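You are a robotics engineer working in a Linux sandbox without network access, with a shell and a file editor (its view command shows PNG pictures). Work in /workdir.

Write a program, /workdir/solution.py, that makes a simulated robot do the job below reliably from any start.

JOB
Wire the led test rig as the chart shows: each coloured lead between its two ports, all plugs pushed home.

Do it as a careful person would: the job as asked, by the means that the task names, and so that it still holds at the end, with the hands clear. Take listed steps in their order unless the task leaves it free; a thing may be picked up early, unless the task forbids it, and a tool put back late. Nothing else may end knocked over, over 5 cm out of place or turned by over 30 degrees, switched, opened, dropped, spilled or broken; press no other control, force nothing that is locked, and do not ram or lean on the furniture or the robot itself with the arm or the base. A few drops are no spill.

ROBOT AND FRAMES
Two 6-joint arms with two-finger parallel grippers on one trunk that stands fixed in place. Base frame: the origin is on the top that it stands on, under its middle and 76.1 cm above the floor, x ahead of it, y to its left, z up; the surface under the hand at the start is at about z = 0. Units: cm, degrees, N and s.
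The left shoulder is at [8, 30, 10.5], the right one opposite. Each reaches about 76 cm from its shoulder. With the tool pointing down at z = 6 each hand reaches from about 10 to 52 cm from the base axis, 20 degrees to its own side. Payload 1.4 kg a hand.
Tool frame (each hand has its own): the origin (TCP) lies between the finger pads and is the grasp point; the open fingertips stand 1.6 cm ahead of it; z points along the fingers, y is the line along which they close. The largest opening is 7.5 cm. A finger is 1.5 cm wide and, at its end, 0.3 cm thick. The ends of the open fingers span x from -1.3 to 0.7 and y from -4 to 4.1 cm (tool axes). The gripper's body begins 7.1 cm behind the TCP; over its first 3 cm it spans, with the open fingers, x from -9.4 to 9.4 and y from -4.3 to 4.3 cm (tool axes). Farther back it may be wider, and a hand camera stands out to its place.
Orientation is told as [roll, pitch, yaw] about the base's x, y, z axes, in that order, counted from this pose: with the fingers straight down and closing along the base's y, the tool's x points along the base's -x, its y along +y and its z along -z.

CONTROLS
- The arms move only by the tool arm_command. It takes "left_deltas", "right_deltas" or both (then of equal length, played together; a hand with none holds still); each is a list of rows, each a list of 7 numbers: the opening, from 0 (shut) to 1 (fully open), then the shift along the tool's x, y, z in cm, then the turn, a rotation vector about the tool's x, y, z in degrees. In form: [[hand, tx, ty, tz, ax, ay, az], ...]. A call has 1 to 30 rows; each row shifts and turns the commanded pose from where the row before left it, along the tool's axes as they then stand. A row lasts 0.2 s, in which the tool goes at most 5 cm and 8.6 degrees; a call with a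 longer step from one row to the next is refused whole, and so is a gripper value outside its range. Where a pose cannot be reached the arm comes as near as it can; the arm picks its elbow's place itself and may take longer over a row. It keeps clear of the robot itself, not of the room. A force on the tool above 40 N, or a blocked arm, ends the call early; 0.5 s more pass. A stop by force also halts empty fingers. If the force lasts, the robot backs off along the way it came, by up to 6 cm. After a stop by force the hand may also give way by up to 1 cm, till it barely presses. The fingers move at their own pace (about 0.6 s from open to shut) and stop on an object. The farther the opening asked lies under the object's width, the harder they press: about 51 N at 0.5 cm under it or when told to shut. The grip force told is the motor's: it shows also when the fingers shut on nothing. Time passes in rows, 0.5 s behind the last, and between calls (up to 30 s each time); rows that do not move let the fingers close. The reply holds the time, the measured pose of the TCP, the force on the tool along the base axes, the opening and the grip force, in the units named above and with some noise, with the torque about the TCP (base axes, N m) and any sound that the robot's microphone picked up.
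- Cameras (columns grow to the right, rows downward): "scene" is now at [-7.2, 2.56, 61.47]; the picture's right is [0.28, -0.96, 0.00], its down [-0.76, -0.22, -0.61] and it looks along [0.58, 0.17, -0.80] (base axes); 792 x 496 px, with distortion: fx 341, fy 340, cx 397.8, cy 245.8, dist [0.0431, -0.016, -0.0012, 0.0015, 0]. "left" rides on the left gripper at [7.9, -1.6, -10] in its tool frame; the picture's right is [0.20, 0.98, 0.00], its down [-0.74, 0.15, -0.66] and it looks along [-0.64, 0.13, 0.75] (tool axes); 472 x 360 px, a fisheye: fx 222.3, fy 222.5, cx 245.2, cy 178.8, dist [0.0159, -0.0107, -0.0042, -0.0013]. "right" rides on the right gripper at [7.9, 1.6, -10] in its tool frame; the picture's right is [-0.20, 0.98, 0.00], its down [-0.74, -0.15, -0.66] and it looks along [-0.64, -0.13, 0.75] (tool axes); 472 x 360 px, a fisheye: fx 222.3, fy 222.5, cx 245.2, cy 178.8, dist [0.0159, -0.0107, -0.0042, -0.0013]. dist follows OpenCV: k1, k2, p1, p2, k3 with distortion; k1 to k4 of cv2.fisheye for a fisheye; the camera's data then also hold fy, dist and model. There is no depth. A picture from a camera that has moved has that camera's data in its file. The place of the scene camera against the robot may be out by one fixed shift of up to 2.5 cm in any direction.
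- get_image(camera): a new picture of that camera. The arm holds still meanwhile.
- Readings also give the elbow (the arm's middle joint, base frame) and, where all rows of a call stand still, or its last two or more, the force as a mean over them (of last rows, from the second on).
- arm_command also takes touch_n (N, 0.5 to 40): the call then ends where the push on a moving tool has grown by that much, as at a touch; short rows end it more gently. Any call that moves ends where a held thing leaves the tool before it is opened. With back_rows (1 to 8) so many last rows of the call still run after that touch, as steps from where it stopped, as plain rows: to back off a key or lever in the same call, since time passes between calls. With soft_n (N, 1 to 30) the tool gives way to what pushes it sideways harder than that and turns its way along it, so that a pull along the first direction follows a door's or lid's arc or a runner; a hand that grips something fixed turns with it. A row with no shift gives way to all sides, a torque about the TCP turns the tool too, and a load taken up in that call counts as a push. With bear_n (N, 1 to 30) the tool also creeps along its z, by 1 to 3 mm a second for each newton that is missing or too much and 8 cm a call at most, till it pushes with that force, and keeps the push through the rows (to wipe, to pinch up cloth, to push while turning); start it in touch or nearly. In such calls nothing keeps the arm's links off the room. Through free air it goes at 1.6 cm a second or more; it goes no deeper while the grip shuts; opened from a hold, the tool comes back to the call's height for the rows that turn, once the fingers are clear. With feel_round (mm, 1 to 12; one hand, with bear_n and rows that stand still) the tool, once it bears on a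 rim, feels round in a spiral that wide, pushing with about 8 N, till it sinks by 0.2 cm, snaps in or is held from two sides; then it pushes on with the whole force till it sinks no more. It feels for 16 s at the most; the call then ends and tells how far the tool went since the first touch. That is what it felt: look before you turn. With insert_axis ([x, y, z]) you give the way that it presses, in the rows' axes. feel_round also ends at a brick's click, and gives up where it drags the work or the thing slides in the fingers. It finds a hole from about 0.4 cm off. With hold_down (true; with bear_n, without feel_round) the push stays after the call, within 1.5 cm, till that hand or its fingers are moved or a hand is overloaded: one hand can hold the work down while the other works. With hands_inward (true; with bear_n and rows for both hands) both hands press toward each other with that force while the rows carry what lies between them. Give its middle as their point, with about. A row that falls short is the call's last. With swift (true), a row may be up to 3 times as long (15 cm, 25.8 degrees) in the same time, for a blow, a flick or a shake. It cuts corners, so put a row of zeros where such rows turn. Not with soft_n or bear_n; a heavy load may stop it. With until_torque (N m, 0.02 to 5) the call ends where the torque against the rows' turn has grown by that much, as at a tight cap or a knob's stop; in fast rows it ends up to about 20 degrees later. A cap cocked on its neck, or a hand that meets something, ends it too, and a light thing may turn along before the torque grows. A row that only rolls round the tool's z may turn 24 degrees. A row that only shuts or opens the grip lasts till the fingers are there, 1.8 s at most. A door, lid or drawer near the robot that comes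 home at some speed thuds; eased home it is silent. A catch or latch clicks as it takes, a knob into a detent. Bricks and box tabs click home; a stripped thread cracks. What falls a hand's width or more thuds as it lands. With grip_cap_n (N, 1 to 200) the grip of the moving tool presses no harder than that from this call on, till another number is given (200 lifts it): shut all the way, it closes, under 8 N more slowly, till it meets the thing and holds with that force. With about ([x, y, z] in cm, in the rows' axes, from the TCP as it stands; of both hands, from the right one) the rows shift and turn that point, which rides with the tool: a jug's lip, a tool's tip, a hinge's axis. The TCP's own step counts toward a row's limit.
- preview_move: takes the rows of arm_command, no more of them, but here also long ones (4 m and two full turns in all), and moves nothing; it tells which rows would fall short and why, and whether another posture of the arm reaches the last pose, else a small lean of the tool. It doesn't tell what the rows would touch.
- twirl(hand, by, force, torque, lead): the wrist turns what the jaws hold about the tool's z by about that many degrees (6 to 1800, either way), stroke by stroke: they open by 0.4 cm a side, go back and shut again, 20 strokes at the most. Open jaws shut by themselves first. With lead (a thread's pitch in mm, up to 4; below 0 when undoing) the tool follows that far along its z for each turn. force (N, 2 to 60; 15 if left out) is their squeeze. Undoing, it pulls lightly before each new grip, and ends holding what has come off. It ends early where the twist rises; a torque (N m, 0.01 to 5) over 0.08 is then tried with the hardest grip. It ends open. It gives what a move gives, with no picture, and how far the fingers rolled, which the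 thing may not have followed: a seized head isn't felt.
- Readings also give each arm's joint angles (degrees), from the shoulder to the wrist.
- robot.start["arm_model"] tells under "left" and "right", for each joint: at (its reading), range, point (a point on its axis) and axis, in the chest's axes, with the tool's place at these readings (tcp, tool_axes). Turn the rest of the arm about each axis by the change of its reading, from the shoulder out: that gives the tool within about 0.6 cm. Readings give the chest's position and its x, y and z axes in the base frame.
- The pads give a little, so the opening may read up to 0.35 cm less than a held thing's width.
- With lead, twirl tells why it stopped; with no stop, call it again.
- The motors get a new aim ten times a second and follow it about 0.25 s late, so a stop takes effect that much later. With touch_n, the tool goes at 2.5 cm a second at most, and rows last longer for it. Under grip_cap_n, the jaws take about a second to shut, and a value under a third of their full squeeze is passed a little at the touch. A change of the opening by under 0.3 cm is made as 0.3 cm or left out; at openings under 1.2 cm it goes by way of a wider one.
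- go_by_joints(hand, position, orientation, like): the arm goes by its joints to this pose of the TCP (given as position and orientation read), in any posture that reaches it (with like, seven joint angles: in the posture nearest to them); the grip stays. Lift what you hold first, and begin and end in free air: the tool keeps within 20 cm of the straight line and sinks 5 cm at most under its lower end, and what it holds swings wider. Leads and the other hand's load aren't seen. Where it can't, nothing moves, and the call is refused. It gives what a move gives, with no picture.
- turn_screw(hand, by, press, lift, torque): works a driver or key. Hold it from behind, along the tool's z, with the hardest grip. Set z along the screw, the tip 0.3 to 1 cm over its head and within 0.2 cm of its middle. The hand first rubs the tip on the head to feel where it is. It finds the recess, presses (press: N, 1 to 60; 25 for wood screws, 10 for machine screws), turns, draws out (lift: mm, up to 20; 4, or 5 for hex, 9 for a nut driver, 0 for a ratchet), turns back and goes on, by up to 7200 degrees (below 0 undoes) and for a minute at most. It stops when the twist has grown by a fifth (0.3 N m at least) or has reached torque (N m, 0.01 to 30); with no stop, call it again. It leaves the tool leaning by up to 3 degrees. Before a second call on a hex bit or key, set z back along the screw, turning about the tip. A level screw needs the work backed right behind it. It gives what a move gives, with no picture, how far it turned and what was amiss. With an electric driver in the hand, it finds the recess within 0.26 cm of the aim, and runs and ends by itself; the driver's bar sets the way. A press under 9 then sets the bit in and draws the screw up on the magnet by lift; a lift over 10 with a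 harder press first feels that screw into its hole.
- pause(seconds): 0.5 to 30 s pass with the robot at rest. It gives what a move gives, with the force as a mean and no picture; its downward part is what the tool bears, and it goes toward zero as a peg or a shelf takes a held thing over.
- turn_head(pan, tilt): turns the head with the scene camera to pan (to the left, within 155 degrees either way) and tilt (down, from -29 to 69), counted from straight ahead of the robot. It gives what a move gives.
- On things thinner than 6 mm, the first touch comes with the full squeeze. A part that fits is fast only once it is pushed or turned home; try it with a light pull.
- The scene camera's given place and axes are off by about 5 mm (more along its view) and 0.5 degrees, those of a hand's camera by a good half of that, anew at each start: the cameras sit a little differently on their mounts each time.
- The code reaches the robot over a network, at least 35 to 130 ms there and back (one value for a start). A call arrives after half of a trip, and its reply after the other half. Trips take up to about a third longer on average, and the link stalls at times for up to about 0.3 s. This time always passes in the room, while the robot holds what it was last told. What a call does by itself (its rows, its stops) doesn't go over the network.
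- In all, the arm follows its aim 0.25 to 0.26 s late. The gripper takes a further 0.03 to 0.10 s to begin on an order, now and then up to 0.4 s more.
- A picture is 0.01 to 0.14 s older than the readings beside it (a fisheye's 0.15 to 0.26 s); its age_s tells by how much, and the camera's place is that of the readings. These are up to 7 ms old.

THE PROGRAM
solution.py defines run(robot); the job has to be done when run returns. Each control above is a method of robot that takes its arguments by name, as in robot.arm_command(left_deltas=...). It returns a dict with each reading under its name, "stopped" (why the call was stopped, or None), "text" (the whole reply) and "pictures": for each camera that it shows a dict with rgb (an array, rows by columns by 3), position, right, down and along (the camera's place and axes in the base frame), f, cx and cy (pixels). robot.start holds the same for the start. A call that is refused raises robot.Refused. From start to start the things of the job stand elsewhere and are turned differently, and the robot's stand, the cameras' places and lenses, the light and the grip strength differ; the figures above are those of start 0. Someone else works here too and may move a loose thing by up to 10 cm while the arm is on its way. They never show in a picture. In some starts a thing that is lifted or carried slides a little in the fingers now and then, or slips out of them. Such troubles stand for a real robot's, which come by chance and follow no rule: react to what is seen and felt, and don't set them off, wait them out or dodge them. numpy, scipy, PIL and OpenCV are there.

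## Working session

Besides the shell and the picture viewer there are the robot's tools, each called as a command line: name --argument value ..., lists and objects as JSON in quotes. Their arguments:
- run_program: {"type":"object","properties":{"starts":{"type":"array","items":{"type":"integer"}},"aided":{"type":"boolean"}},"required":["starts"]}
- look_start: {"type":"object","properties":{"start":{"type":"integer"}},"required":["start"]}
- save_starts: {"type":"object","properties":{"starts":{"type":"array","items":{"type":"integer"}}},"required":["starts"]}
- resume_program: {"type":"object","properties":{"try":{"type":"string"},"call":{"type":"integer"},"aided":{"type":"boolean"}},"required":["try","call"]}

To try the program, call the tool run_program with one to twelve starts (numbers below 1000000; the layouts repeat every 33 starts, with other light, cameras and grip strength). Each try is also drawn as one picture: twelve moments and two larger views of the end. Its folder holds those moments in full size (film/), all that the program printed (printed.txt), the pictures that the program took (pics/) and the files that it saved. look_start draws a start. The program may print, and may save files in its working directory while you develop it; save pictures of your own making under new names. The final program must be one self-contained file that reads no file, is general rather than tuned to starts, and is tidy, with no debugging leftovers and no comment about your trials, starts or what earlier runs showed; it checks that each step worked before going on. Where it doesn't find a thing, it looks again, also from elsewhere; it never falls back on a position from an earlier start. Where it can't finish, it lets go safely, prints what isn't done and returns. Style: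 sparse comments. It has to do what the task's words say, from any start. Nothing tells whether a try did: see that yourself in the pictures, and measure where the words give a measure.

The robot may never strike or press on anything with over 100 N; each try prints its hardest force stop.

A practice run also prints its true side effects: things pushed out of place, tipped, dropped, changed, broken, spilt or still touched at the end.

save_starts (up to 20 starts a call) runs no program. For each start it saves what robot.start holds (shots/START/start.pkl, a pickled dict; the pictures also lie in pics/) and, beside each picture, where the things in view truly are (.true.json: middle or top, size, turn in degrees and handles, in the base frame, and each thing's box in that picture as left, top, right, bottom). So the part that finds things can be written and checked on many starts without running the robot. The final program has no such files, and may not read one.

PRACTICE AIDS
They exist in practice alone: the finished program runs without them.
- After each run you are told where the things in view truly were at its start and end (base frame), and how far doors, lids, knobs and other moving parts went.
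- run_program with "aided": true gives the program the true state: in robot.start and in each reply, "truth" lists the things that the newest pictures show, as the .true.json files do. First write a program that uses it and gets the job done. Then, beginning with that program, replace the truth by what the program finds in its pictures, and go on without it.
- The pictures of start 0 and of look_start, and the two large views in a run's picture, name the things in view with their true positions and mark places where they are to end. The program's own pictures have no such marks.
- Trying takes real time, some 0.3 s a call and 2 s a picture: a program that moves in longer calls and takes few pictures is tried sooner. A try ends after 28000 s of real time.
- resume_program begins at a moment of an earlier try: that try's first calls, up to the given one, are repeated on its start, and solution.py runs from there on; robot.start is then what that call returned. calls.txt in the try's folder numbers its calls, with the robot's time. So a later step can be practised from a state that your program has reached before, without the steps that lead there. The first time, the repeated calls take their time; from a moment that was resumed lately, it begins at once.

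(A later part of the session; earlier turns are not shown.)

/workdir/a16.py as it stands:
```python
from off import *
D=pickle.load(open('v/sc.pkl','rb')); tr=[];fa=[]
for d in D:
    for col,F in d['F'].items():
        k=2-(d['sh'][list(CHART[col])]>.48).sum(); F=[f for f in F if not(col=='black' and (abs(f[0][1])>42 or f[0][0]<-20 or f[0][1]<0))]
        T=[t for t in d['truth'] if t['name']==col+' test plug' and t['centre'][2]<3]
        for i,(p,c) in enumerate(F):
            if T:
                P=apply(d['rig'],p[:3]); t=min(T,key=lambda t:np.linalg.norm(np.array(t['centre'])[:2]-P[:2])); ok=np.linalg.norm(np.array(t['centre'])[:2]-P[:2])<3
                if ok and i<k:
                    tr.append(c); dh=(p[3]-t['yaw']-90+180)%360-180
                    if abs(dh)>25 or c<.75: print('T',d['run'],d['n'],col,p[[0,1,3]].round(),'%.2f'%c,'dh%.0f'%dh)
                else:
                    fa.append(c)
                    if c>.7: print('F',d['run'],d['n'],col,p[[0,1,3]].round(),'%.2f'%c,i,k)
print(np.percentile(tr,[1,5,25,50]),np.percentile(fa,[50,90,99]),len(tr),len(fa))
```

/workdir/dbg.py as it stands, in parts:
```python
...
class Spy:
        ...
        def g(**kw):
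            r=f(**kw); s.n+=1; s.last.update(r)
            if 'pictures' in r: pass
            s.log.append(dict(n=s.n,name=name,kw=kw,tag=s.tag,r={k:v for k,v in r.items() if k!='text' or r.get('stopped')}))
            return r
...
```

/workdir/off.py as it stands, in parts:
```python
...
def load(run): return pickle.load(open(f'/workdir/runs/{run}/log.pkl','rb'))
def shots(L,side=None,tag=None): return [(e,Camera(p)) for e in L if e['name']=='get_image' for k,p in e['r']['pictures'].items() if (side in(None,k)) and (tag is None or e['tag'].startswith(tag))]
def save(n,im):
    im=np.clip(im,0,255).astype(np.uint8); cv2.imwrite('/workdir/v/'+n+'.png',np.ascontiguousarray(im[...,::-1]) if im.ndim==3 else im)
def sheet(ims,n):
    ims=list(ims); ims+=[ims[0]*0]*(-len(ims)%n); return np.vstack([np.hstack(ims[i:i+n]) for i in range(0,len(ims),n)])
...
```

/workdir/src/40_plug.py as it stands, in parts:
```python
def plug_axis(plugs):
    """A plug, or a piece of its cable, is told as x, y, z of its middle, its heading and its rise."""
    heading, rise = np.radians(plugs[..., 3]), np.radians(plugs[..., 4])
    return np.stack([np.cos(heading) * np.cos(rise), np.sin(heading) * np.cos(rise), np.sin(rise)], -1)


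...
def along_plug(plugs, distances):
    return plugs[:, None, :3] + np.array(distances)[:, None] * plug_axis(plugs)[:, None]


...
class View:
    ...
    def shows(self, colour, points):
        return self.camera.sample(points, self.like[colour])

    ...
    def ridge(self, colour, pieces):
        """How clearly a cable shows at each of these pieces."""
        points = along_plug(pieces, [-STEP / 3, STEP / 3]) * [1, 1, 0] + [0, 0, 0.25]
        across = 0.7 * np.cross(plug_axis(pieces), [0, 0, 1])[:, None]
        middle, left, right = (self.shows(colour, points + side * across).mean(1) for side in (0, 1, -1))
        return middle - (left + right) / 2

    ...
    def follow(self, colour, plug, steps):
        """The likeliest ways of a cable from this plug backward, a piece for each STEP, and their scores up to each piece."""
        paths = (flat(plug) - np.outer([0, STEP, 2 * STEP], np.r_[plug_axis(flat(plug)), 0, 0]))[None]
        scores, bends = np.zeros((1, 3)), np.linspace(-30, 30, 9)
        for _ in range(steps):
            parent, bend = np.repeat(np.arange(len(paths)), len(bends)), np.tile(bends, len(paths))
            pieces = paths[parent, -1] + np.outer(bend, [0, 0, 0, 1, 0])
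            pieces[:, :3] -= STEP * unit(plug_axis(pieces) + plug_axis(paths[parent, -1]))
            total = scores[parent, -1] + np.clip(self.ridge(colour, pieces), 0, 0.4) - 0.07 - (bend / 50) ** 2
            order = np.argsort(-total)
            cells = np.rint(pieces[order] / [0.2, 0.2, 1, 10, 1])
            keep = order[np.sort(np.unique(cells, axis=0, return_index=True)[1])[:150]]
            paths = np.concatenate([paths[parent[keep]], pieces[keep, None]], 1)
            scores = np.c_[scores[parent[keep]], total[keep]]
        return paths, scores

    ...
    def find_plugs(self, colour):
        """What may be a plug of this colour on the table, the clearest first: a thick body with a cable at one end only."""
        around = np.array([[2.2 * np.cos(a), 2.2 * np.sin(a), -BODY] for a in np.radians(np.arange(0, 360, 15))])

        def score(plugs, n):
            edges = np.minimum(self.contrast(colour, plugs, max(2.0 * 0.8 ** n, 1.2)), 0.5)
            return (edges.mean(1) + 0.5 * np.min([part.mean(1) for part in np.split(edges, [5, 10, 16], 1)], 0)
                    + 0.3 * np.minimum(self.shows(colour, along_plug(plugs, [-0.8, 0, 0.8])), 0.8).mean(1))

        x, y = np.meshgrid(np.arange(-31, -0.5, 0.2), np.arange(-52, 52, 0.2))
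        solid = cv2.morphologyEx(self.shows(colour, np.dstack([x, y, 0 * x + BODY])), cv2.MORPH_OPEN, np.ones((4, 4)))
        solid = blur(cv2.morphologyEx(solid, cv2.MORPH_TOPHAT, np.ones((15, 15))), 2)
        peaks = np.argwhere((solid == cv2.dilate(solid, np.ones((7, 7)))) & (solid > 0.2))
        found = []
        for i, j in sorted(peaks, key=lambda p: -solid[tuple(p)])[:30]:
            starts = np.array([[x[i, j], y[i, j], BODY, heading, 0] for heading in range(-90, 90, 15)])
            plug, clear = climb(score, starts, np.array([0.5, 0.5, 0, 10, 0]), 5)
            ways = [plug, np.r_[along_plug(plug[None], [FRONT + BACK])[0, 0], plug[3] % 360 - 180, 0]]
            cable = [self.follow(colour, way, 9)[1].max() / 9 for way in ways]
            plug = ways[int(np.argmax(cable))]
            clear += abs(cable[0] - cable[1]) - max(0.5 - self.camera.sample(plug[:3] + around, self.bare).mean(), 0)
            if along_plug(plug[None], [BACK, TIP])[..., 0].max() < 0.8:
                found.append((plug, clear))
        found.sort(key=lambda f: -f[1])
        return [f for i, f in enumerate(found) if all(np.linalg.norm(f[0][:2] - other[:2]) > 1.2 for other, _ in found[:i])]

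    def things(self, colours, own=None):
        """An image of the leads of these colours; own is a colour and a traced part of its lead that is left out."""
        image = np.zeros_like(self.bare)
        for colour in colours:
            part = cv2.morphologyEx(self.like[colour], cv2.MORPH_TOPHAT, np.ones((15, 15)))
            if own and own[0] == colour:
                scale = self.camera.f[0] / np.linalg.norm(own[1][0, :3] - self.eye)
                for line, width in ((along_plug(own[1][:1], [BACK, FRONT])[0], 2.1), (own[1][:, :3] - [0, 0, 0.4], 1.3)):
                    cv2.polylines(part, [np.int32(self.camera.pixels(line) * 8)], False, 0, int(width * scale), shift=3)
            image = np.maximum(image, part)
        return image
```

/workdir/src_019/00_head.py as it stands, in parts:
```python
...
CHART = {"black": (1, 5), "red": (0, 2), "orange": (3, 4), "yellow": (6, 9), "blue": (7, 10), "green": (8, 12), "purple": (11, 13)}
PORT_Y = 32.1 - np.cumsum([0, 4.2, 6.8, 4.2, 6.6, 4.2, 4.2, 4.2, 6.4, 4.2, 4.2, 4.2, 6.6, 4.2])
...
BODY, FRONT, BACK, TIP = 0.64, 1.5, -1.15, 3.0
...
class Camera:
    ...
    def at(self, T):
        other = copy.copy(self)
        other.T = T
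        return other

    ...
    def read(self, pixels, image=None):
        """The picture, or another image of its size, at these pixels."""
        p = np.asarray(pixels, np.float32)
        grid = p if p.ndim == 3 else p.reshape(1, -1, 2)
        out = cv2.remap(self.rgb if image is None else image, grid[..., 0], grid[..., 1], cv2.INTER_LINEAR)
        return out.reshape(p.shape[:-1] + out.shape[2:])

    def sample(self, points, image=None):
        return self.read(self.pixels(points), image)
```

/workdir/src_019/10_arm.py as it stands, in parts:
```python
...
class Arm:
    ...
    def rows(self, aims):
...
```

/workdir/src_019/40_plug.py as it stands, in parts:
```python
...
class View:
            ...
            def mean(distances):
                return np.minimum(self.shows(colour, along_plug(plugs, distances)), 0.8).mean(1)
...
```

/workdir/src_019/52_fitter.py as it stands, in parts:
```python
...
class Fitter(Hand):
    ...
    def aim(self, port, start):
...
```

```bash
cd /workdir; python3 - <<'E'
p='src/40_plug.py'; s=open(p).read()
s=s.replace('''            total = scores[parent, -1] + np.clip(self.ridge(colour, pieces), 0, 0.4) - 0.07 - (bend / 50) ** 2
''','''            total = scores[parent, -1] + np.clip(self.ridge(colour, pieces), 0, 0.4) * (pieces[:, 0] < -1) - 0.07 - (bend / 50) ** 2
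''')
a=s.index('            ways = [plug, np.r_'); b=s.index('    def things')
s=s[:a]+'''            ways = np.array([plug, np.r_[along_plug(plug[None], [FRONT + BACK])[0, 0], plug[3] % 360 - 180, 0]])
            cable = (np.array([self.follow(colour, way, 9)[1].max() / 9 for way in ways]) + 0.05 * plug_axis(ways)[:, 0]
                     + 0.3 * np.minimum(self.shows(colour, along_plug(ways, [-1.9, -2.4, -2.9])), 0.6).mean(1))
            plug = ways[cable.argmax()]
            clear += 0.6 * np.ptp(cable) - max(0.5 - self.camera.sample(plug[:3] + around, self.bare).mean(), 0)
            if along_plug(plug[None], [BACK, TIP])[..., 0].max() < 0.8:
                found.append((plug, clear))
        found.sort(key=lambda f: -f[1])
        spines = along_plug(np.reshape([plug for plug, _ in found], (-1, 5)), np.arange(-3, 3.1, 0.5))
        return [f for i, f in enumerate(found) if np.all(np.linalg.norm(spines[:i] - f[0][:3], axis=-1) > 0.9)]

'''+s[b:]
open(p,'w').write(s)
p='a16.py'; s=open(p).read()
open(p,'w').write(s)
E
cat > a17.py <<'E'
from off import *
# resting places of B with A seated, and landing data
D=pickle.load(open('v/sc.pkl','rb')); rows=[]
for d0,d in zip(D,D[1:]):
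    if d0['run']!=d['run'] or not d0['act'] or d0['act'][0][0]!='wire': continue
    a=d0['act'][0]; col,A,port=a[1],np.array(a[2]),a[-1]
    if (d0['sh'][list(CHART[col])]>.48).sum() or d['sh'][port]<.48 or not d['F'].get(col) or len(d0['F'][col])<2: continue
    B0=max([f[0] for f in d0['F'][col][:2]],key=lambda p:np.linalg.norm(p[:2]-A[:2])); B=d['F'][col][0][0]
    s=np.sign(B0[1]-A[1]); rows.append((s*(A[1]-PORT_Y[port]),A[0],B0[0]-A[0],s*(B0[1]-A[1]),s*B0[3],B[0],s*(B[1]-PORT_Y[port]),s*B[3],s*(B[1]-B0[1]),d['run'][:3],col[:3]))
print('away xA dxB sep h0 | xB lat h  dyB')
for r in sorted(rows): print('%5.1f %4.0f %3.0f %3.0f %4.0f | %4.0f %4.0f %4.0f %4.0f %s %s'%r)
E
python3 a17.py
```

```text
away xA dxB sep h0 | xB lat h  dyB
-17.9   -7  -0   5   -4 |   -3  -11  -57    2 016 blu
-16.8   -5  -1   5   14 |  -12    7  167   19 016 pur
-16.2   -4  -0   5   -3 |   -5   -9  -30    2 016 gre
-16.0  -11  -0   5    2 |   -9   -9  -79    2 016 red
-15.0  -16   2   2  -23 |  -14  -13  -67    0 016 yel
-12.7  -13  -0   5    1 |   -8   -7  -54    1 016 gre
-12.6  -16  -2   4   18 |   -4   -3  -23    5 016 gre
-11.0  -13  -0   5   -7 |  -10   -7  -94   -0 019 gre
-10.7   -5   0   5   -3 |   -4   -5  -46    1 016 ora
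-10.6  -16   1   5  -10 |  -15   -6  -12    0 016 gre
 -9.8  -19   2   3  -19 |  -13   -8 -106   -1 019 gre
 -9.1  -12  -1   4   14 |   -4   -3  -44    1 016 gre
 -7.2  -16  -1  28 -144 |  -17   21 -144   -0 019 bla
 -5.7  -14   2   4  -28 |   -4   -3  -48   -1 019 bla
 -4.5  -15   5   5   -8 |   -5    3   -6    2 019 blu
 -4.3  -12   2   4  -22 |   -4    1  158    1 019 blu
 -4.2  -12   5   7  -13 |   -4    4   -0    1 016 red
 -3.8  -14   1   4  -24 |   -3   -0  -32   -0 019 bla
 -3.4  -14   2   4  -25 |   -3    1  -27    0 019 red
 -3.3  -13  -1   5   -8 |   -5    5   15    3 019 blu
 -3.3  -13   1   4  -13 |   -4    4   -4    2 019 ora
 -3.2   -8  -2   4   20 |   -4    4    7    3 019 bla
 -3.1   -7  -0   5   -3 |   -3    3  -16    2 019 blu
 -2.8   -7   0   7    1 |   -5    6   10    1 016 pur
 -2.8  -12   1   6  -35 |   -5    5    7    2 019 ora
 -2.8   -8   1   6    2 |  -18  -20  146  -23 016 bla
 -2.7  -11  -2   4   17 |   -7    7   24    5 019 red
 -2.7  -11   2   4  -24 |   -3    3   -8    1 019 ora
 -2.5  -13  -2   4   23 |   -8    7   32    6 019 red
 -1.9   -4 -27  58   10 |  -30   56   10   -0 019 bla
 -1.7  -13   1   4  -16 |   -5    6   15    3 016 red
 -1.4  -17   5   7  -27 |   -7    7   24    2 016 yel
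 -1.4   -9  -0   5   -5 |   -5    5    7    2 016 blu
 -1.4  -12  -0   5    2 |   -7    7   28    4 016 ora
 -1.2   -6  -2   4   17 |   -5    5    9    2 019 ora
 -1.2   -5  -1   4    7 |   -4    5    2    1 019 pur
 -1.1   -6  -2   4   18 |   -5    5    9    2 016 ora
 -0.7   -9   2   4  -18 |   -4    4   -9    0 016 red
 -0.6   -9   2   4  -19 |   -4    4   -6    0 019 red
 -0.6  -12  -2   4   26 |  -12    6   38    3 016 red
 -0.5  -10   2   4  -25 |   -4    5    6    1 019 ora
 -0.4  -12  -2   4   20 |  -11    8   50    5 016 bla
 -0.3   -5  -0   5    2 |   -4    5    5    1 016 bla
 -0.0   -6  -6  10   47 |  -12   11   51    0 016 ora
  0.0  -10   2   4  -29 |   -4    5    9    1 016 blu
  0.1  -13   3   4  -36 |   -5    5   11    2 016 red
  0.1  -10   2   4  -29 |   -4    5    6    1 019 blu
  0.3  -15   0   4   13 |  -11    9   61    4 016 yel
  0.3  -15   0   4   11 |  -13    7   35    2 019 yel
  0.4   -9   1   5  -18 |   -5    6   10    1 016 yel
  0.6   -9   1   4  -17 |   -4    6    7    1 019 yel
  0.8  -16  -2  19 -145 |  -30  -67  -11  -87 016 bla
  0.9  -15   3   4  -17 |   -7    7   25    2 016 yel
  1.0  -10  -2   3   10 |   -8    8   34    4 016 blu
  1.1   -6  -2   4   18 |   -6    7   23    1 016 blu
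  1.2   -6  -2   4   18 |   -6    7   24    1 019 blu
  1.3  -15   4   3  -18 |   -7    7   25    2 019 yel
  1.5   -6  -1   5   14 |   -6    7   20    1 016 yel
  1.7  -12  -2   4   28 |  -12    9   54    3 016 bla
  1.8   -6  -1   4   31 |   -6    7   26    1 019 yel
  1.9   -7   0   5  -24 |   -5    7   14    0 019 pur
  1.9   -7   1   6  -20 |   -6    7   15   -0 016 pur
  2.3   -8  -0   5    1 |   -7    7   25    1 019 pur
  2.4  -17   2   2  -19 |  -13    8   87    3 019 yel
  2.9   -5  -1   4   13 |   -6    8   21    0 016 pur
  2.9   -8  -2   4   25 |   -8    9   35    1 016 ora
  3.0   -5  -2   4   15 |   -6    8   23    0 019 pur
  3.0   -4  -0   5   -2 |   -3    8   10    0 019 gre
  3.1  -14   3   2  -30 |  -10    8   31    3 019 yel
  3.9   -8  -0   5   -1 |   -7    9   29    0 016 pur
  4.3   -8   1   3   -1 |   -6    8   54    0 016 bla
  4.7  -13   1   4   -6 |  -10   10   41    1 019 gre
  5.2   -9  -2   4   23 |  -11   10   45    0 016 ora
  6.1  -15  -1   4   13 |  -15   11   78    1 019 gre
  6.3   -5  -1   4    3 |   -5   10   24   -0 019 ora
  7.4   -6   0   5   -5 |   -5   11   27   -1 016 pur
  7.5  -15  -1   9   19 |  -15   17   18    0 019 gre
  8.0   -7  -1   5    6 |   -7   12   39   -1 019 pur
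 10.7  -18  -1   4   17 |  -16   11  104   -4 016 gre
 11.0  -13   3   4  -35 |   -7   15   38   -0 019 red
 11.5  -11  -0   5   -2 |  -10   15   48   -1 019 red
 12.2   -6   1   5   -9 |   -5   17  -14   -0 019 pur
 20.1   -9   1   4  -15 |  -19   42 -145   17 019 bla
```

```bash
cd /workdir; cat > a18.py <<'E'
from off import *
D=pickle.load(open('v/sc.pkl','rb')); rows=[]; X=[];Y=[]
N={r:open(f'runs/{r}/notes.txt').read().split('\n') for r in {d['run'] for d in D}}
for d0,d in zip(D,D[1:]):
    if d0['run']!=d['run'] or not d0['act'] or d0['act'][0][0]!='wire': continue
    a=d0['act'][0]; col,A,port=a[1],np.array(a[2]),a[-1]; fil=np.flatnonzero(d0['sh']>.48)
    if len(fil) and A[0]>-9:
        ys=[A[1]-t*np.sin(np.radians(A[3])) for t in (0,3.5)]
        b=[min(y-PORT_Y[fil],key=abs) for y in ys]
        if min(np.abs(b))<2.2:
            sh=[l for l in N[d['run']] if ' shut ' in l and d0['n']<int(l.split()[0])<d['n']]
            print(d['run'],d0['n'],col[:3],A[[0,1,3]].round(),np.round(b,1),sh[0].split('shut')[1][:42] if sh else None,'in' if d['sh'][port]>.48 else 'NO')
    if (d0['sh'][list(CHART[col])]>.48).sum() or d['sh'][port]<.48 or not d['F'].get(col) or len(d0['F'][col])<2: continue
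    B0=max([f[0] for f in d0['F'][col][:2]],key=lambda p:np.linalg.norm(p[:2]-A[:2])); B=d['F'][col][0][0]
    s=np.sign(B0[1]-A[1]); away=s*(A[1]-PORT_Y[port]); ah=-FRONT-A[0]
    if away>-5 and abs(B[3])<120 and abs(B0[3])<60 and abs(B0[1]-A[1])<8 and B[0]>-17.5:
        h0=s*B0[3]; aw=min(away,7); X.append([1,aw,ah,h0,ah*h0/10,ah*aw/10]); Y.append([B[0],s*(B[1]-B0[1]),s*B[3]])
X,Y=np.array(X),np.array(Y)
for cols in ([0,1,2,3],[0,2,4,5]):
    W=np.linalg.lstsq(X[:,cols],Y,rcond=None)[0]; print(W.T,(Y-X[:,cols]@W).std(0))
E
python3 a18.py
```

```text
016_start0 392 gre [ -5. -18.  32.] [2.8 1. ]  [ 0.72  0.   -1.05  0.   -3.12] 1.15 None in
016_start0 462 yel [-6. -5. 36.] [-3.2  1.2]  [ 0.51 -0.   -1.25  0.   -5.91] 1.15 None NO
016_start0 550 bla [-6. 36. 56.] [3.8 0.8]  [  0.74   0.    -1.09   0.   -10.36] 1.15 NO
016_start13 532 yel [-7.  1. 38.] [3.6 1.5]  [ 0.74 -0.   -1.11 -0.   -0.99] 1.16 None in
016_start13 579 gre [ -4. -24.  45.] [3.4 1. ]  [  0.77   0.    -1.3    0.   -12.44] 1.16 NO
016_start13 653 gre [-6. -9. 37.] [4.  1.9]  [  1.01  -0.    -0.73  -0.   -12.97] 1.16 NO
016_start13 793 blu [-1. 13. 93.] [ 2.7 -0.8] None NO
016_start18 269 gre [ -5. -12. -33.] [ 1.  -1.3] None NO
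016_start18 278 gre [ -4. -12. -29.] [ 1.  -1.4]  [ 0.7  -0.   -2.29 -0.   -4.96] 0. None NO
016_start18 294 blu [-5.  5. 26.] [3.3 1.7]  [ 0.67 -0.   -1.2   0.   -1.16] 1.18 None in
016_start30 344 blu [-8.  6. 37.] [4.  1.9]  [ 0.74  0.   -1.14 -0.   -0.38] 1.15 None in
016_start4 325 gre [ -8. -16. -54.] [-3.  -0.1]  [  0.91  -0.    -0.94   0.   -10.51] 1.17 NO
016_start7 347 red [-2. 14. 21.] [3.4 2.2]  [ 1.12  0.   -1.66  0.   -0.42] 1.15 None in
019_start13 590 pur [ -7. -29.  -5.] [-1.4 -1.1]  [ 0.73  0.   -1.11 -1.19] 1.16 None [2.4  in
019_start18 639 gre [ -4. -10.  26.] [3.3 1.8]  [ 0.68  0.   -1.18 -0.92] 1.15 None [-2.9 NO
019_start18 743 gre [ -7. -20. -67.] [ 0.9 -0. ] None NO
019_start30 454 pur [ -5. -15. -12.] [-2.6 -1.8]  [ 0.98 -0.   -1.3  -0.32] 1.15 None [-3.4 in
019_start30 539 blu [ -4.  -8. -19.] [1.  2.2]  [ 0.6  -0.   -1.95 -1.41] 0.96 None [-1.1 NO
019_start30 570 blu [ -4.  -7. -15.] [1.7 2.6]  [ 1.04 -0.   -1.28 -0.05] 1.22 None [-1.6 in
019_start4 376 bla [-4. 31. 52.] [-1.   0.4]  [ 0.59  0.   -1.83 -1.35] 0. None [-0.1 - NO
019_start4 612 gre [ -7. -21. -65.] [ 0.7 -0.3] None NO
[[ -1.19  -0.48  -0.62  -0.09]
 [  0.63  -0.28   0.13   0.03]
 [-15.19   4.73   4.01   0.65]] [ 1.2   1.16 12.12]
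[[-2.35 -0.52 -0.09 -0.47]
 [ 0.18  0.18  0.03 -0.3 ]
 [-4.18  2.99  0.58  4.86]] [ 1.12  1.18 11.55]
```

```bash
cd /workdir; cat > t26.py <<'E'
from off import *
S,L=load('019_start13'); ims=[]
C=[(e,c.at(e['more']['cam'])) for e,c in shots(L) if c.fisheye and 'cam' in e.get('more',{}) and e['n']>170 and e['n']<520]
C=[(e,c) for e,c in C if -6<c.T[1,3]<4 and c.T[0,3]<-20][:4]
for e,c in C:
    x,z=np.meshgrid(np.arange(-20,1,.05),np.arange(7,-1,-.05)); im=c.sample(np.dstack([x,0*x+PORT_Y[4],z])).copy()
    im[::20,::4]=255; im[::4,::100]=255; ims.append(im); print(e['n'],c.T[:3,3])
save('b',sheet(ims,2))
E
python3 t26.py
```

```text
338 [-26.72   0.56   8.8 ]
354 [-28.08  -0.09   8.43]
370 [-29.92  -0.68   8.67]
384 [-32.64   0.76   8.44]
```

View /workdir/v/b.png

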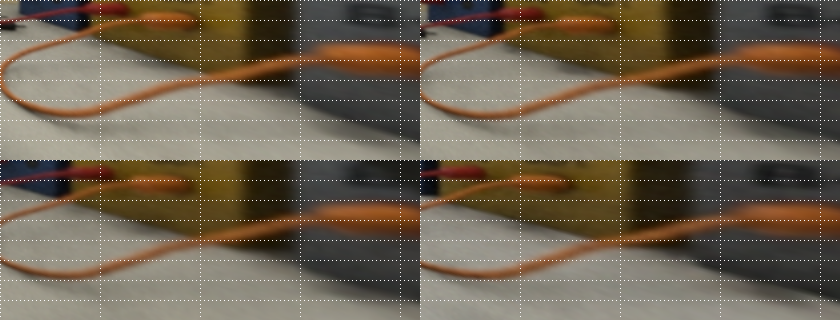

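```bash
cd /workdir; cat > a19.py <<'E'
from off import *
# per feel: last aim, touch, end (estimate), true tip error, true tilt
A=[]
for d in sorted(sum([glob.glob(f'runs/{r}*') for r in sys.argv[1].split(',')],[])):
    S,L=load(d[5:]); N=[(e['n'],a) for e in L for a in e.get('notes',[])]
    oy=None
    for i,(n,a) in enumerate(N):
        if a[0]=='shut': g=a[1]; k=0
        if a[0]=='aim': aim=a
        if a[0]=='touch': t=a; st=[]
        if a[0].startswith('stroke'): st.append(a)
        if a[0]=='felt':
            k+=1; tr=t[6]; A.append((a[1],k,aim[3],t[3],st[-1][3],len(st),float(st[-1][0][6:])))
            if not a[1] or len(sys.argv)>2:
                e='' if tr is None else 'truez %.2f tilt %.0f'%(tr[2]-4+3*np.sin(np.radians(tr[4]-90)),tr[4]-90)
                print(d[9:],n,t[1][:3],t[2],k,a[1],'g',g[[0,2]],'aim',aim[3],'touch',t[3],'end',st[-1][3],e)
F=[a for a in A if a[1]==1]; print(len(F),np.mean([a[0] for a in F]))
for i,nm in((2,'aim'),(3,'touch'),(4,'end')): X=np.array([a[i] for a in F if a[0]]); print(nm,X.mean(0),X.std(0))
print(np.bincount([a[5] for a in F if a[0]]))
E
python3 a19.py 019
```

```text
start0 171 pur 13 1 False g [ 0.66 -1.22] aim [-0.8  -0.2  -0.09] touch [ 0.03 -0.61 -0.27] end [ 0.01 -0.37 -0.46] 
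start0 188 pur 13 2 False g [ 0.66 -1.22] aim [-0.56 -0.01  0.58] touch [ 0.02 -0.41  0.02] end [ 0.04 -0.24 -0.66] 
start13 295 gre 8 1 False g [ 0.87 -0.98] aim [-0.88  0.06  0.1 ] touch [-0.38 -0.23 -0.33] end [-0.4  -0.05 -0.61] 
start13 312 gre 8 2 False g [ 0.87 -0.98] aim [-0.84  0.02  0.39] touch [-0.38 -0.17 -0.2 ] end [-0.39 -0.04 -0.77] 
start13 621 pur 11 1 False g [ 0.73 -1.11] aim [-0.67 -0.17  0.18] touch [ 0.03 -0.31 -0.54] end [ 0.06 -0.14 -0.76] 
start13 637 pur 11 2 False g [ 0.73 -1.11] aim [-0.72 -0.01  0.53] touch [ 0.02 -0.36 -0.36] end [ 0.07 -0.03 -0.79] 
start18 820 gre 8 1 False g [ 0.78 -1.13] aim [-0.79 -0.09  0.34] touch [-0.08  0.06  0.04] end [-0.02 -0.11 -0.32] 
start18 908 gre 8 1 False g [ 0.82 -1.22] aim [-0.61  0.05  0.27] touch [0.04 0.06 0.08] end [ 0.09 -0.01 -0.39] 
start30 594 blu 10 1 False g [ 1.04 -1.28] aim [-0.83  0.08  0.3 ] touch [ 0.12 -0.02  0.19] end [ 0.12  0.01 -0.53] truez -0.15 tilt -1
start30 611 blu 10 2 False g [ 1.04 -1.28] aim [-0.81 -0.04  0.59] touch [0.1  0.2  0.42] end [ 0.1   0.07 -0.62] truez 0.15 tilt -1
start30 630 blu 10 3 False g [ 1.04 -1.28] aim [-0.88  0.18  0.59] touch [0.12 0.47 0.48] end [ 0.12  0.21 -0.86] truez 0.25 tilt -1
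start4 667 gre 8 1 False g [ 1.13 -1.13] aim [-1.11 -0.04  0.19] touch [-0.47  0.46 -0.4 ] end [-0.49  0.09 -0.45] 
start4 681 gre 8 2 False g [ 1.13 -1.13] aim [-1.04 -0.01  0.45] touch [-0.36  0.04 -0.11] end [-0.2   0.08 -0.66] 
start4 699 gre 8 3 False g [ 1.13 -1.13] aim [-0.96  0.22  0.61] touch [-0.21  0.29  0.23] end [-0.13  0.1  -0.91] 
start4 715 gre 8 4 False g [ 1.13 -1.13] aim [-1.17 -0.29  0.55] touch [-0.18 -0.33  0.21] end [-0.06 -0.18 -0.91] 
start7 240 gre 12 1 False g [ 0.83 -0.92] aim [-0.59 -0.    0.25] touch [-0.19 -0.17 -0.18] end [-0.14 -0.1  -0.62] 
start7 254 gre 12 2 False g [ 0.83 -0.92] aim [-0.61 -0.1   0.41] touch [-0.18 -0.23 -0.12] end [-0.14 -0.06 -0.67] 
start7 903 yel 6 1 False g [ 0.61 -1.1 ] aim [-0.69 -0.1   0.1 ] touch [ 0.01 -0.59 -0.24] end [ 0.01 -0.12 -0.73] truez -0.20 tilt 0
88 0.8977272727272727
aim [-0.83 -0.01  0.25] [0.12 0.08 0.14]
touch [0.07 0.   0.11] [0.19 0.12 0.18]
end [ 0.3   0.   -0.03] [0.2  0.05 0.12]
[ 0  0  0 35 29 15]
```

```bash
cd /workdir && ls && wc -l src/* && cat build.sh && cat steps.py e11.py dbg.py
```

```text
__pycache__
a10.py
a11.py
a12.py
a13.py
a14.py
a15.py
a16.py
a17.py
a18.py
a19.py
a6.py
a7.py
a8.py
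a9.py
build.sh
cam.py
dbg.py
e1.py
e10.py
e11.py
e2.py
e3.py
e4.py
e5.py
e6.py
e7.py
e8.py
e9.py
hv.py
kin.py
lint.py
mock.py
off.py
pics
pv.py
r1.py
runs
s.py
shots
solution.py
src
src_013
src_016
src_019
start0
steps.py
sv.py
t1.py
t10.py
t11.py
t12.py
t13.py
t14.py
t15.py
t16.py
t17.py
t18.py
t19.py
t2.py
t20.py
t21.py
t22.py
t23.py
t24.py
t25.py
t26.py
t3.py
t4.py
t5.py
t6.py
t7.py
t8.py
t9.py
v
xlib.py
  123 src/00_head.py
  185 src/10_arm.py
   26 src/20_rig.py
  100 src/30_face.py
  164 src/40_plug.py
   37 src/45_fingers.py
   83 src/50_hand.py
  208 src/52_fitter.py
   88 src/55_plan.py
  214 src/60_job.py
 1228 total
#!/bin/sh
cd /workdir; if [ -n "$1" ]; then cat src/*.py dbg.py "$@" > solution.py; else cat src/*.py > solution.py; fi; python3 -m py_compile solution.py
python3 lint.py
STEPS=32
def run(robot):
    robot=Spy(robot); SPY[0]=robot
    try:
        job=Job(robot); job.survey()
        for n in range(STEPS):
            if not job.step(): break
            note('filled',len(job.filled),job.robot.sounds.count('pop'))
        job.picture(); print(n,sorted(set(range(14))-job.home),'pops',job.robot.sounds.count('pop'))
    finally: robot.save()
import pickle, time
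np.set_printoptions(precision=2, suppress=True, linewidth=200)
class Spy:
    def __init__(s, robot): s.r=robot; s.start=robot.start; s.Refused=robot.Refused; s.log=[]; s.n=0; s.last=dict(robot.start); s.tag=''
    def __getattr__(s, name):
        f=getattr(s.r,name)
        def g(**kw):
            r=f(**kw); s.n+=1; s.last.update(r)
            if 'pictures' in r: pass
            s.log.append(dict(n=s.n,name=name,kw=kw,tag=s.tag,r={k:v for k,v in r.items() if k!='text' or r.get('stopped')}))
            return r
        return g
    def save(s): pickle.dump((s.start,s.log),open('log.pkl','wb'))
SPY=[None]
def fmt(v): return np.array2string(np.asarray(v),precision=2,suppress_small=True,max_line_width=300) if isinstance(v,(np.ndarray,np.floating,float)) else str(v)
def note(*a,**k):
    s=SPY[0]; open('notes.txt','a').write(f"{s.n} t{s.last['t']:.0f} "+' '.join(map(fmt,a))+'\n')
    if 'cam' in k: k['cam']=k['cam'].T
    s.log[-1].setdefault('notes',[]).append(a); s.log[-1].setdefault('more',{}).update(k)
def true_plug(colour,near):
    P=[t for t in SPY[0].last.get('truth',[]) if t['name']==colour+' test plug']
    if not P: return None
    t=min(P,key=lambda t:np.linalg.norm(np.array(t['centre'])-near)); return np.r_[t['centre'],t['yaw']+90,t.get('tilt',0)]
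def true_near(hand,plug):
    P=[t for t in SPY[0].last.get('truth',[]) if 'plug' in t['name']]
    return P
```

```bash
cd /workdir && cat src/00_head* src/10_arm* src/20_rig*
```

```text
"""Wires the LED test rig: every lead between the two ports that the chart gives for its colour.

Lengths are in cm and angles in degrees. The rig frame has its origin on the table, under the middle
of the row of ports; x points into the boxes, y to the left and z up.
"""
import collections
import copy
import functools
import itertools

import cv2
import numpy as np
from scipy.spatial.distance import cdist
from scipy.spatial.transform import Rotation

CHART = {"black": (1, 5), "red": (0, 2), "orange": (3, 4), "yellow": (6, 9), "blue": (7, 10), "green": (8, 12), "purple": (11, 13)}
PORT_Y = 32.1 - np.cumsum([0, 4.2, 6.8, 4.2, 6.6, 4.2, 4.2, 4.2, 6.4, 4.2, 4.2, 4.2, 6.6, 4.2])
PORT_Z = 4.0
PORTS = np.c_[0 * PORT_Y, PORT_Y, 0 * PORT_Y + PORT_Z]
PORT_COLOUR = {port: colour for colour, ports in CHART.items() for port in ports}
PORT_RED = np.array([1, 0, 1, 0, 1, 0, 1, 0, 1, 1, 0, 0, 1, 0], bool)
RING = 0.8
BOX_SIDES = np.array([(34.7, 25.3), (23.7, 14.3), (12.7, -4.7), (-6.3, -23.7), (-25.3, -34.7)])
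BOX_HEIGHT = 10.0
HUES = {"red": (-2, 16), "orange": (26, 15), "yellow": (52, 15), "green": (135, 50), "blue": (215, 25), "purple": (272, 28)}
BODY, FRONT, BACK, TIP = 0.64, 1.5, -1.15, 3.0
CABLE, STEP = 29.5, 0.7
TILT = 40
DOWN = np.diag([-1.0, 1.0, -1.0])


def frame(position, rotation=np.eye(3)):
    T = np.eye(4)
    T[:3, :3], T[:3, 3] = rotation, position
    return T


def turn(vector):
    return Rotation.from_rotvec(vector, degrees=True).as_matrix()


def turn_of(rotation):
    return Rotation.from_matrix(rotation).as_rotvec(degrees=True)


def tool_frame(position, tilt, heading=0.0):
    """The fingers point down, tilted forward by tilt, with the camera behind them."""
    return frame(position, turn([0, 0, heading]) @ turn([0, -tilt, 0]) @ DOWN)


def inv(T):
    return np.linalg.inv(T)


def apply(T, points):
    return np.asarray(points, float) @ T[:3, :3].T + T[:3, 3]


def nudged(T, step):
    """T shifted by step[:3] and turned about its own origin by step[3:], in the outer axes."""
    return frame(T[:3, 3] + step[:3], turn(step[3:]) @ T[:3, :3])


def gap(A, B):
    """The step that takes frame A to frame B."""
    return np.r_[B[:3, 3] - A[:3, 3], turn_of(B[:3, :3] @ A[:3, :3].T)]


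def unit(v):
    return v / np.linalg.norm(v, axis=-1, keepdims=True)


def upright(columns):
    u, _, vt = np.linalg.svd(np.array(columns, float).T)
    return u @ vt


def blur(image, sigma):
    return cv2.GaussianBlur(image, (0, 0), sigma)


class Camera:
    """A picture with its lens and its pose T."""

    def __init__(self, picture):
        self.rgb = np.asarray(picture["rgb"], np.float32)
        self.T = frame(picture["position"], upright([picture[k] for k in ("right", "down", "along")]))
        self.f = np.array([picture["f"], picture["fy"]])
        self.c = np.array([picture["cx"], picture["cy"]])
        self.k = np.array(picture["dist"], float)
        self.fisheye = picture["model"] == "fisheye"

    def at(self, T):
        other = copy.copy(self)
        other.T = T
        return other

    def pixels(self, points):
        q, k = (np.asarray(points, float) - self.T[:3, 3]) @ self.T[:3, :3], self.k
        if self.fisheye:
            r = np.hypot(q[..., 0], q[..., 1]) + 1e-9
            a = np.minimum(np.arctan2(r, q[..., 2]), 1.4)
            s = a * a
            flat = q[..., :2] * (a * (1 + s * (k[0] + s * (k[1] + s * (k[2] + s * k[3])))) / r)[..., None]
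        else:
            x, y = q[..., 0] / q[..., 2], q[..., 1] / q[..., 2]
            s = np.minimum(x * x + y * y, 3.0)
            g = 1 + s * (k[0] + s * (k[1] + s * k[4]))
            flat = np.stack([x * g + 2 * k[2] * x * y + k[3] * (s + 2 * x * x),
                             y * g + k[2] * (s + 2 * y * y) + 2 * k[3] * x * y], -1)
        return flat * self.f + self.c

    def read(self, pixels, image=None):
        """The picture, or another image of its size, at these pixels."""
        p = np.asarray(pixels, np.float32)
        grid = p if p.ndim == 3 else p.reshape(1, -1, 2)
        out = cv2.remap(self.rgb if image is None else image, grid[..., 0], grid[..., 1], cv2.INTER_LINEAR)
        return out.reshape(p.shape[:-1] + out.shape[2:])

    def sample(self, points, image=None):
        return self.read(self.pixels(points), image)


class Link:
    """Passes calls on to the robot and keeps what its microphone has heard."""

    def __init__(self, robot):
        self.robot, self.start, self.sounds = robot, robot.start, []

    def __getattr__(self, name):
        def call(**arguments):
            reply = getattr(self.robot, name)(**arguments)
            self.sounds += [sound for sound in ("snap", "pop") if sound in str(reply.get("heard"))]
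            return reply
        return call


class Arm:
    """One arm, steered in joint space so that each joint's friction can be made up for."""

    JOINTS = [0, 1, 3, 4, 5, 6]
    FRICTION = np.array([0.35, 0.9, 0.85, 1.0, 0.7, 0.6])
    STIFFNESS = np.array([80, 80, 80, 10, 10, 10])
    JITTER = 0.15

    def __init__(self, robot, side):
        self.robot, self.side = robot, side
        self.sign = 1 if side == "left" else -1
        model, chest = robot.start["arm_model"][side], np.array(robot.start["chest position"])
        self.zero, self.limits, points, axes = (np.array(model[k])[self.JOINTS] for k in ("at", "range", "point", "axis"))
        self.points, self.axes = points + chest, unit(axes)
        self.home = frame(model["tcp"] + chest, upright(model["tool_axes"]))
        self.lag, self.load = np.array([-self.FRICTION, self.FRICTION]), np.zeros(6)
        self.take(robot.start)
        self.aim = self.q.copy()
        self.mount = inv(self.pose) @ Camera(robot.start["pictures"][side]).T
        self.opening = 0.0 if self.squeeze > 5 else min(self.width, 7.5)
        self.stopped = None

    def take(self, reply):
        rotation = Rotation.from_euler("xyz", reply[self.side + "_orientation"], degrees=True).as_matrix()
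        self.q = self.solve(frame(reply[self.side + "_position"], rotation @ DOWN),
                            np.array(reply[self.side + "_joint angles"])[self.JOINTS])
        self.width, self.squeeze = reply[self.side + "_grip_width"], reply[self.side + "_grasp_force"]
        self.force = np.array(reply[self.side + "_ft_force"])

    def forward(self, q):
        """The tool's frame and its Jacobian, in cm and degrees per degree."""
        R, t, axes, points = np.eye(3), np.zeros(3), [], []
        for axis, point, r in zip(self.axes, self.points, turn(self.axes * (q - self.zero)[:, None])):
            axes.append(R @ axis)
            points.append(R @ point + t)
            t, R = t + R @ (point - r @ point), R @ r
        T = frame(t, R) @ self.home
        return T, np.vstack([np.radians(np.cross(axes, T[:3, 3] - points)).T, np.transpose(axes)])

    def solve(self, T, seed):
        q = np.array(seed, float)
        for _ in range(40):
            now, J = self.forward(q)
            error = gap(now, T)
            if np.abs(error).max() < 1e-3:
                break
            step = np.linalg.solve(J.T @ J + 1e-5 * np.eye(6), J.T @ error)
            q += step * min(1, 20 / np.abs(step).max())
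        return q

    def margin(self, T):
        """How many degrees the joints have left at this pose; below zero it is out of reach."""
        q = self.solve(T, self.zero)
        if np.abs(gap(self.forward(q)[0], T)).max() > 0.05:
            return -90.0
        return min((q - self.limits[:, 0]).min(), (self.limits[:, 1] - q).min())

    @property
    def pose(self):
        return self.forward(self.q)[0]

    def rows(self, aims):
        rows, last = [], self.forward(self.aim)[0]
        for aim in aims:
            aim = np.clip(aim, self.limits[:, 0] + 0.5, self.limits[:, 1] - 0.5)
            step = gap(last, self.forward(aim)[0])
            parts = int(max(np.linalg.norm(step[:3]) / 4.6, np.linalg.norm(step[3:]) / 8.0)) + 1
            for q in np.linspace(self.aim, aim, parts + 1)[1:]:
                T = self.forward(q)[0]
                step = inv(last) @ T
                rows.append([float(v) for v in (self.opening / 7.5, *step[:3, 3], *turn_of(step[:3, :3]))])
                last = T
            self.aim = aim
        return rows

    def play(self, aims, **guard):
        rows = self.rows(aims)
        self.stopped = None
        for first in range(0, len(rows), 30):
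            reply = self.robot.arm_command(**{self.side + "_deltas": rows[first:first + 30]}, **guard)
            self.take(reply)
            if reply["stopped"] or "out of reach" in reply["text"]:
                self.stopped = reply["stopped"] or "out of reach"
                self.aim = self.q.copy()
                break

    def lead(self, direction):
        """How far the aim has to lie from each joint for it to move in this direction, or to rest."""
        return self.load + self.lag.mean(0) + np.clip(direction, -1, 1) * (self.lag[1] - self.lag[0]) / 2

    def learn(self, direction):
        for j in np.flatnonzero(np.abs(direction) >= 1):
            way = int(direction[j] > 0)
            bounds = np.sort(np.sign(direction[j]) * (self.FRICTION[j] + np.array([-0.7, 0.9])))
            surprise = np.clip(self.aim[j] - self.load[j] - self.q[j], *bounds) - self.lag[way, j]
            self.lag[way, j] += 0.5 * surprise
            if self.load.any():
                self.lag[1 - way, j] += 0.5 * surprise

    def strain(self, point, force):
        """How far the aim has to lie from each joint for this point of the tool to press with this force."""
        T, J = self.forward(self.q)
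        torque = np.degrees(J[:3].T @ force) + J[3:].T @ np.cross(T[:3, :3] @ point, force)
        return np.degrees(torque / 100 / self.STIFFNESS)

    def line(self, poses, pace):
        """Joint angles along straight lines through the poses, pace cm a row."""
        path, last = [self.q], self.pose
        for T in poses:
            step = gap(last, T)
            n = int(max(np.linalg.norm(step[:3]) / pace, np.linalg.norm(step[3:]) / 6.0)) + 1
            for i in range(1, n + 1):
                path.append(self.solve(nudged(last, step * i / n), path[-1]))
            last = T

    def aims(self, poses, pace):
        path = self.line(poses, pace)
        way, aims = np.zeros(6), []
        for step, q in zip(np.diff(path, axis=0), path[1:]):
            way = np.clip(way + step / 0.15, -1, 1)
            aims.append(q + self.lead(way))
        return aims

    def move(self, *poses, pace=3.5, **guard):
        aims = self.aims(poses, pace)
        self.play(aims + aims[-1:], **guard)

    def trim(self, target, point, scale):
        """One small correction toward the target, by those joints that gain more than they jitter.

        point is what matters, in the tool's frame; scale holds the errors that count alike."""
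        now, J = self.forward(self.q)
        lever = now[:3, :3] @ point
        J = np.vstack([J[:3] + np.radians(np.cross(J[3:].T, lever)).T, J[3:]]) / scale[:, None]
        error = gap(now @ frame(point), target @ frame(point)) / scale
        best = (error @ error, np.zeros(6))
        for used in itertools.product([0, 1], repeat=6):
            A = J * used
            step = np.linalg.solve(A.T @ A + 0.05 * np.eye(6), A.T @ error)
            cost = np.sum((error - A @ step) ** 2) + 0.05 * step @ step + 0.5 * self.JITTER ** 2 * np.sum(A * A)
            if cost < best[0] or not best[1].any():
                best = (cost, step)
        way = np.sign(best[1].round(3))
        self.play([self.q + best[1] + self.lead(way)] * 2)
        self.learn(way)

    def miss(self, target, point, scale):
        return np.abs(gap(self.pose @ frame(point), target @ frame(point)) / scale).max()

    def settle(self, target, point, scale, tries=4):
        for _ in range(tries):
            if self.miss(target, point, scale) < 1:
                break
            self.trim(target, point, scale)

    def sync(self):
        """Makes the robot's commanded pose known."""
        T = self.forward(self.aim)[0]
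        rpy = Rotation.from_matrix(T[:3, :3] @ DOWN).as_euler("xyz", degrees=True)
        self.take(self.robot.go_by_joints(hand=self.side, position=T[:3, 3].tolist(), orientation=rpy.tolist()))

    def grip(self, opening, squeeze=200):
        self.opening = opening
        self.play([self.aim] * 2, grip_cap_n=squeeze)

    def ease(self):
        self.load = np.zeros(6)
        self.play(list(np.linspace(self.aim, self.q, 4)[1:]))


def ring_maps(image):
    """How much each place of a picture with 0.2 cm cells looks like a black ring, and like a red one."""
    light = np.log(image + 8)
    spots = blur(light, 2) - blur(light, 5)
    dark, red = np.clip(-spots[..., 1], -0.3, 0.3), np.clip(spots[..., 0] - spots[..., 1], -0.25, 0.25)
    return dark - np.abs(red), dark + 2 * red


def find_rig(camera):
    """The rig's frame from the scene picture, by the pattern of its ports, and how clear that was."""
    cell = 0.2
    x, y = np.meshgrid(np.arange(30, 60, cell), np.arange(-55, 55, cell), indexing="ij")
    maps = ring_maps(camera.sample(np.dstack([x, y, 0 * x + PORT_Z])))
    best = (-np.inf, None)
    for yaw in np.arange(-12, 12.1, 0.5):
        score = 0
        for offset, is_red in zip(np.outer(PORT_Y, turn([0, 0, yaw])[:2, 1]) / cell, PORT_RED):
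            shift = np.float32([[1, 0, offset[1]], [0, 1, offset[0]]])
            score = score + cv2.warpAffine(maps[int(is_red)], shift, x.shape[::-1],
                                           flags=cv2.WARP_INVERSE_MAP | cv2.INTER_LINEAR)
        i = np.unravel_index(score.argmax(), score.shape)
        if score[i] > best[0]:
            best = (score[i], frame([x[i], y[i], 0], turn([0, 0, yaw])))
    return best[1], best[0]
```

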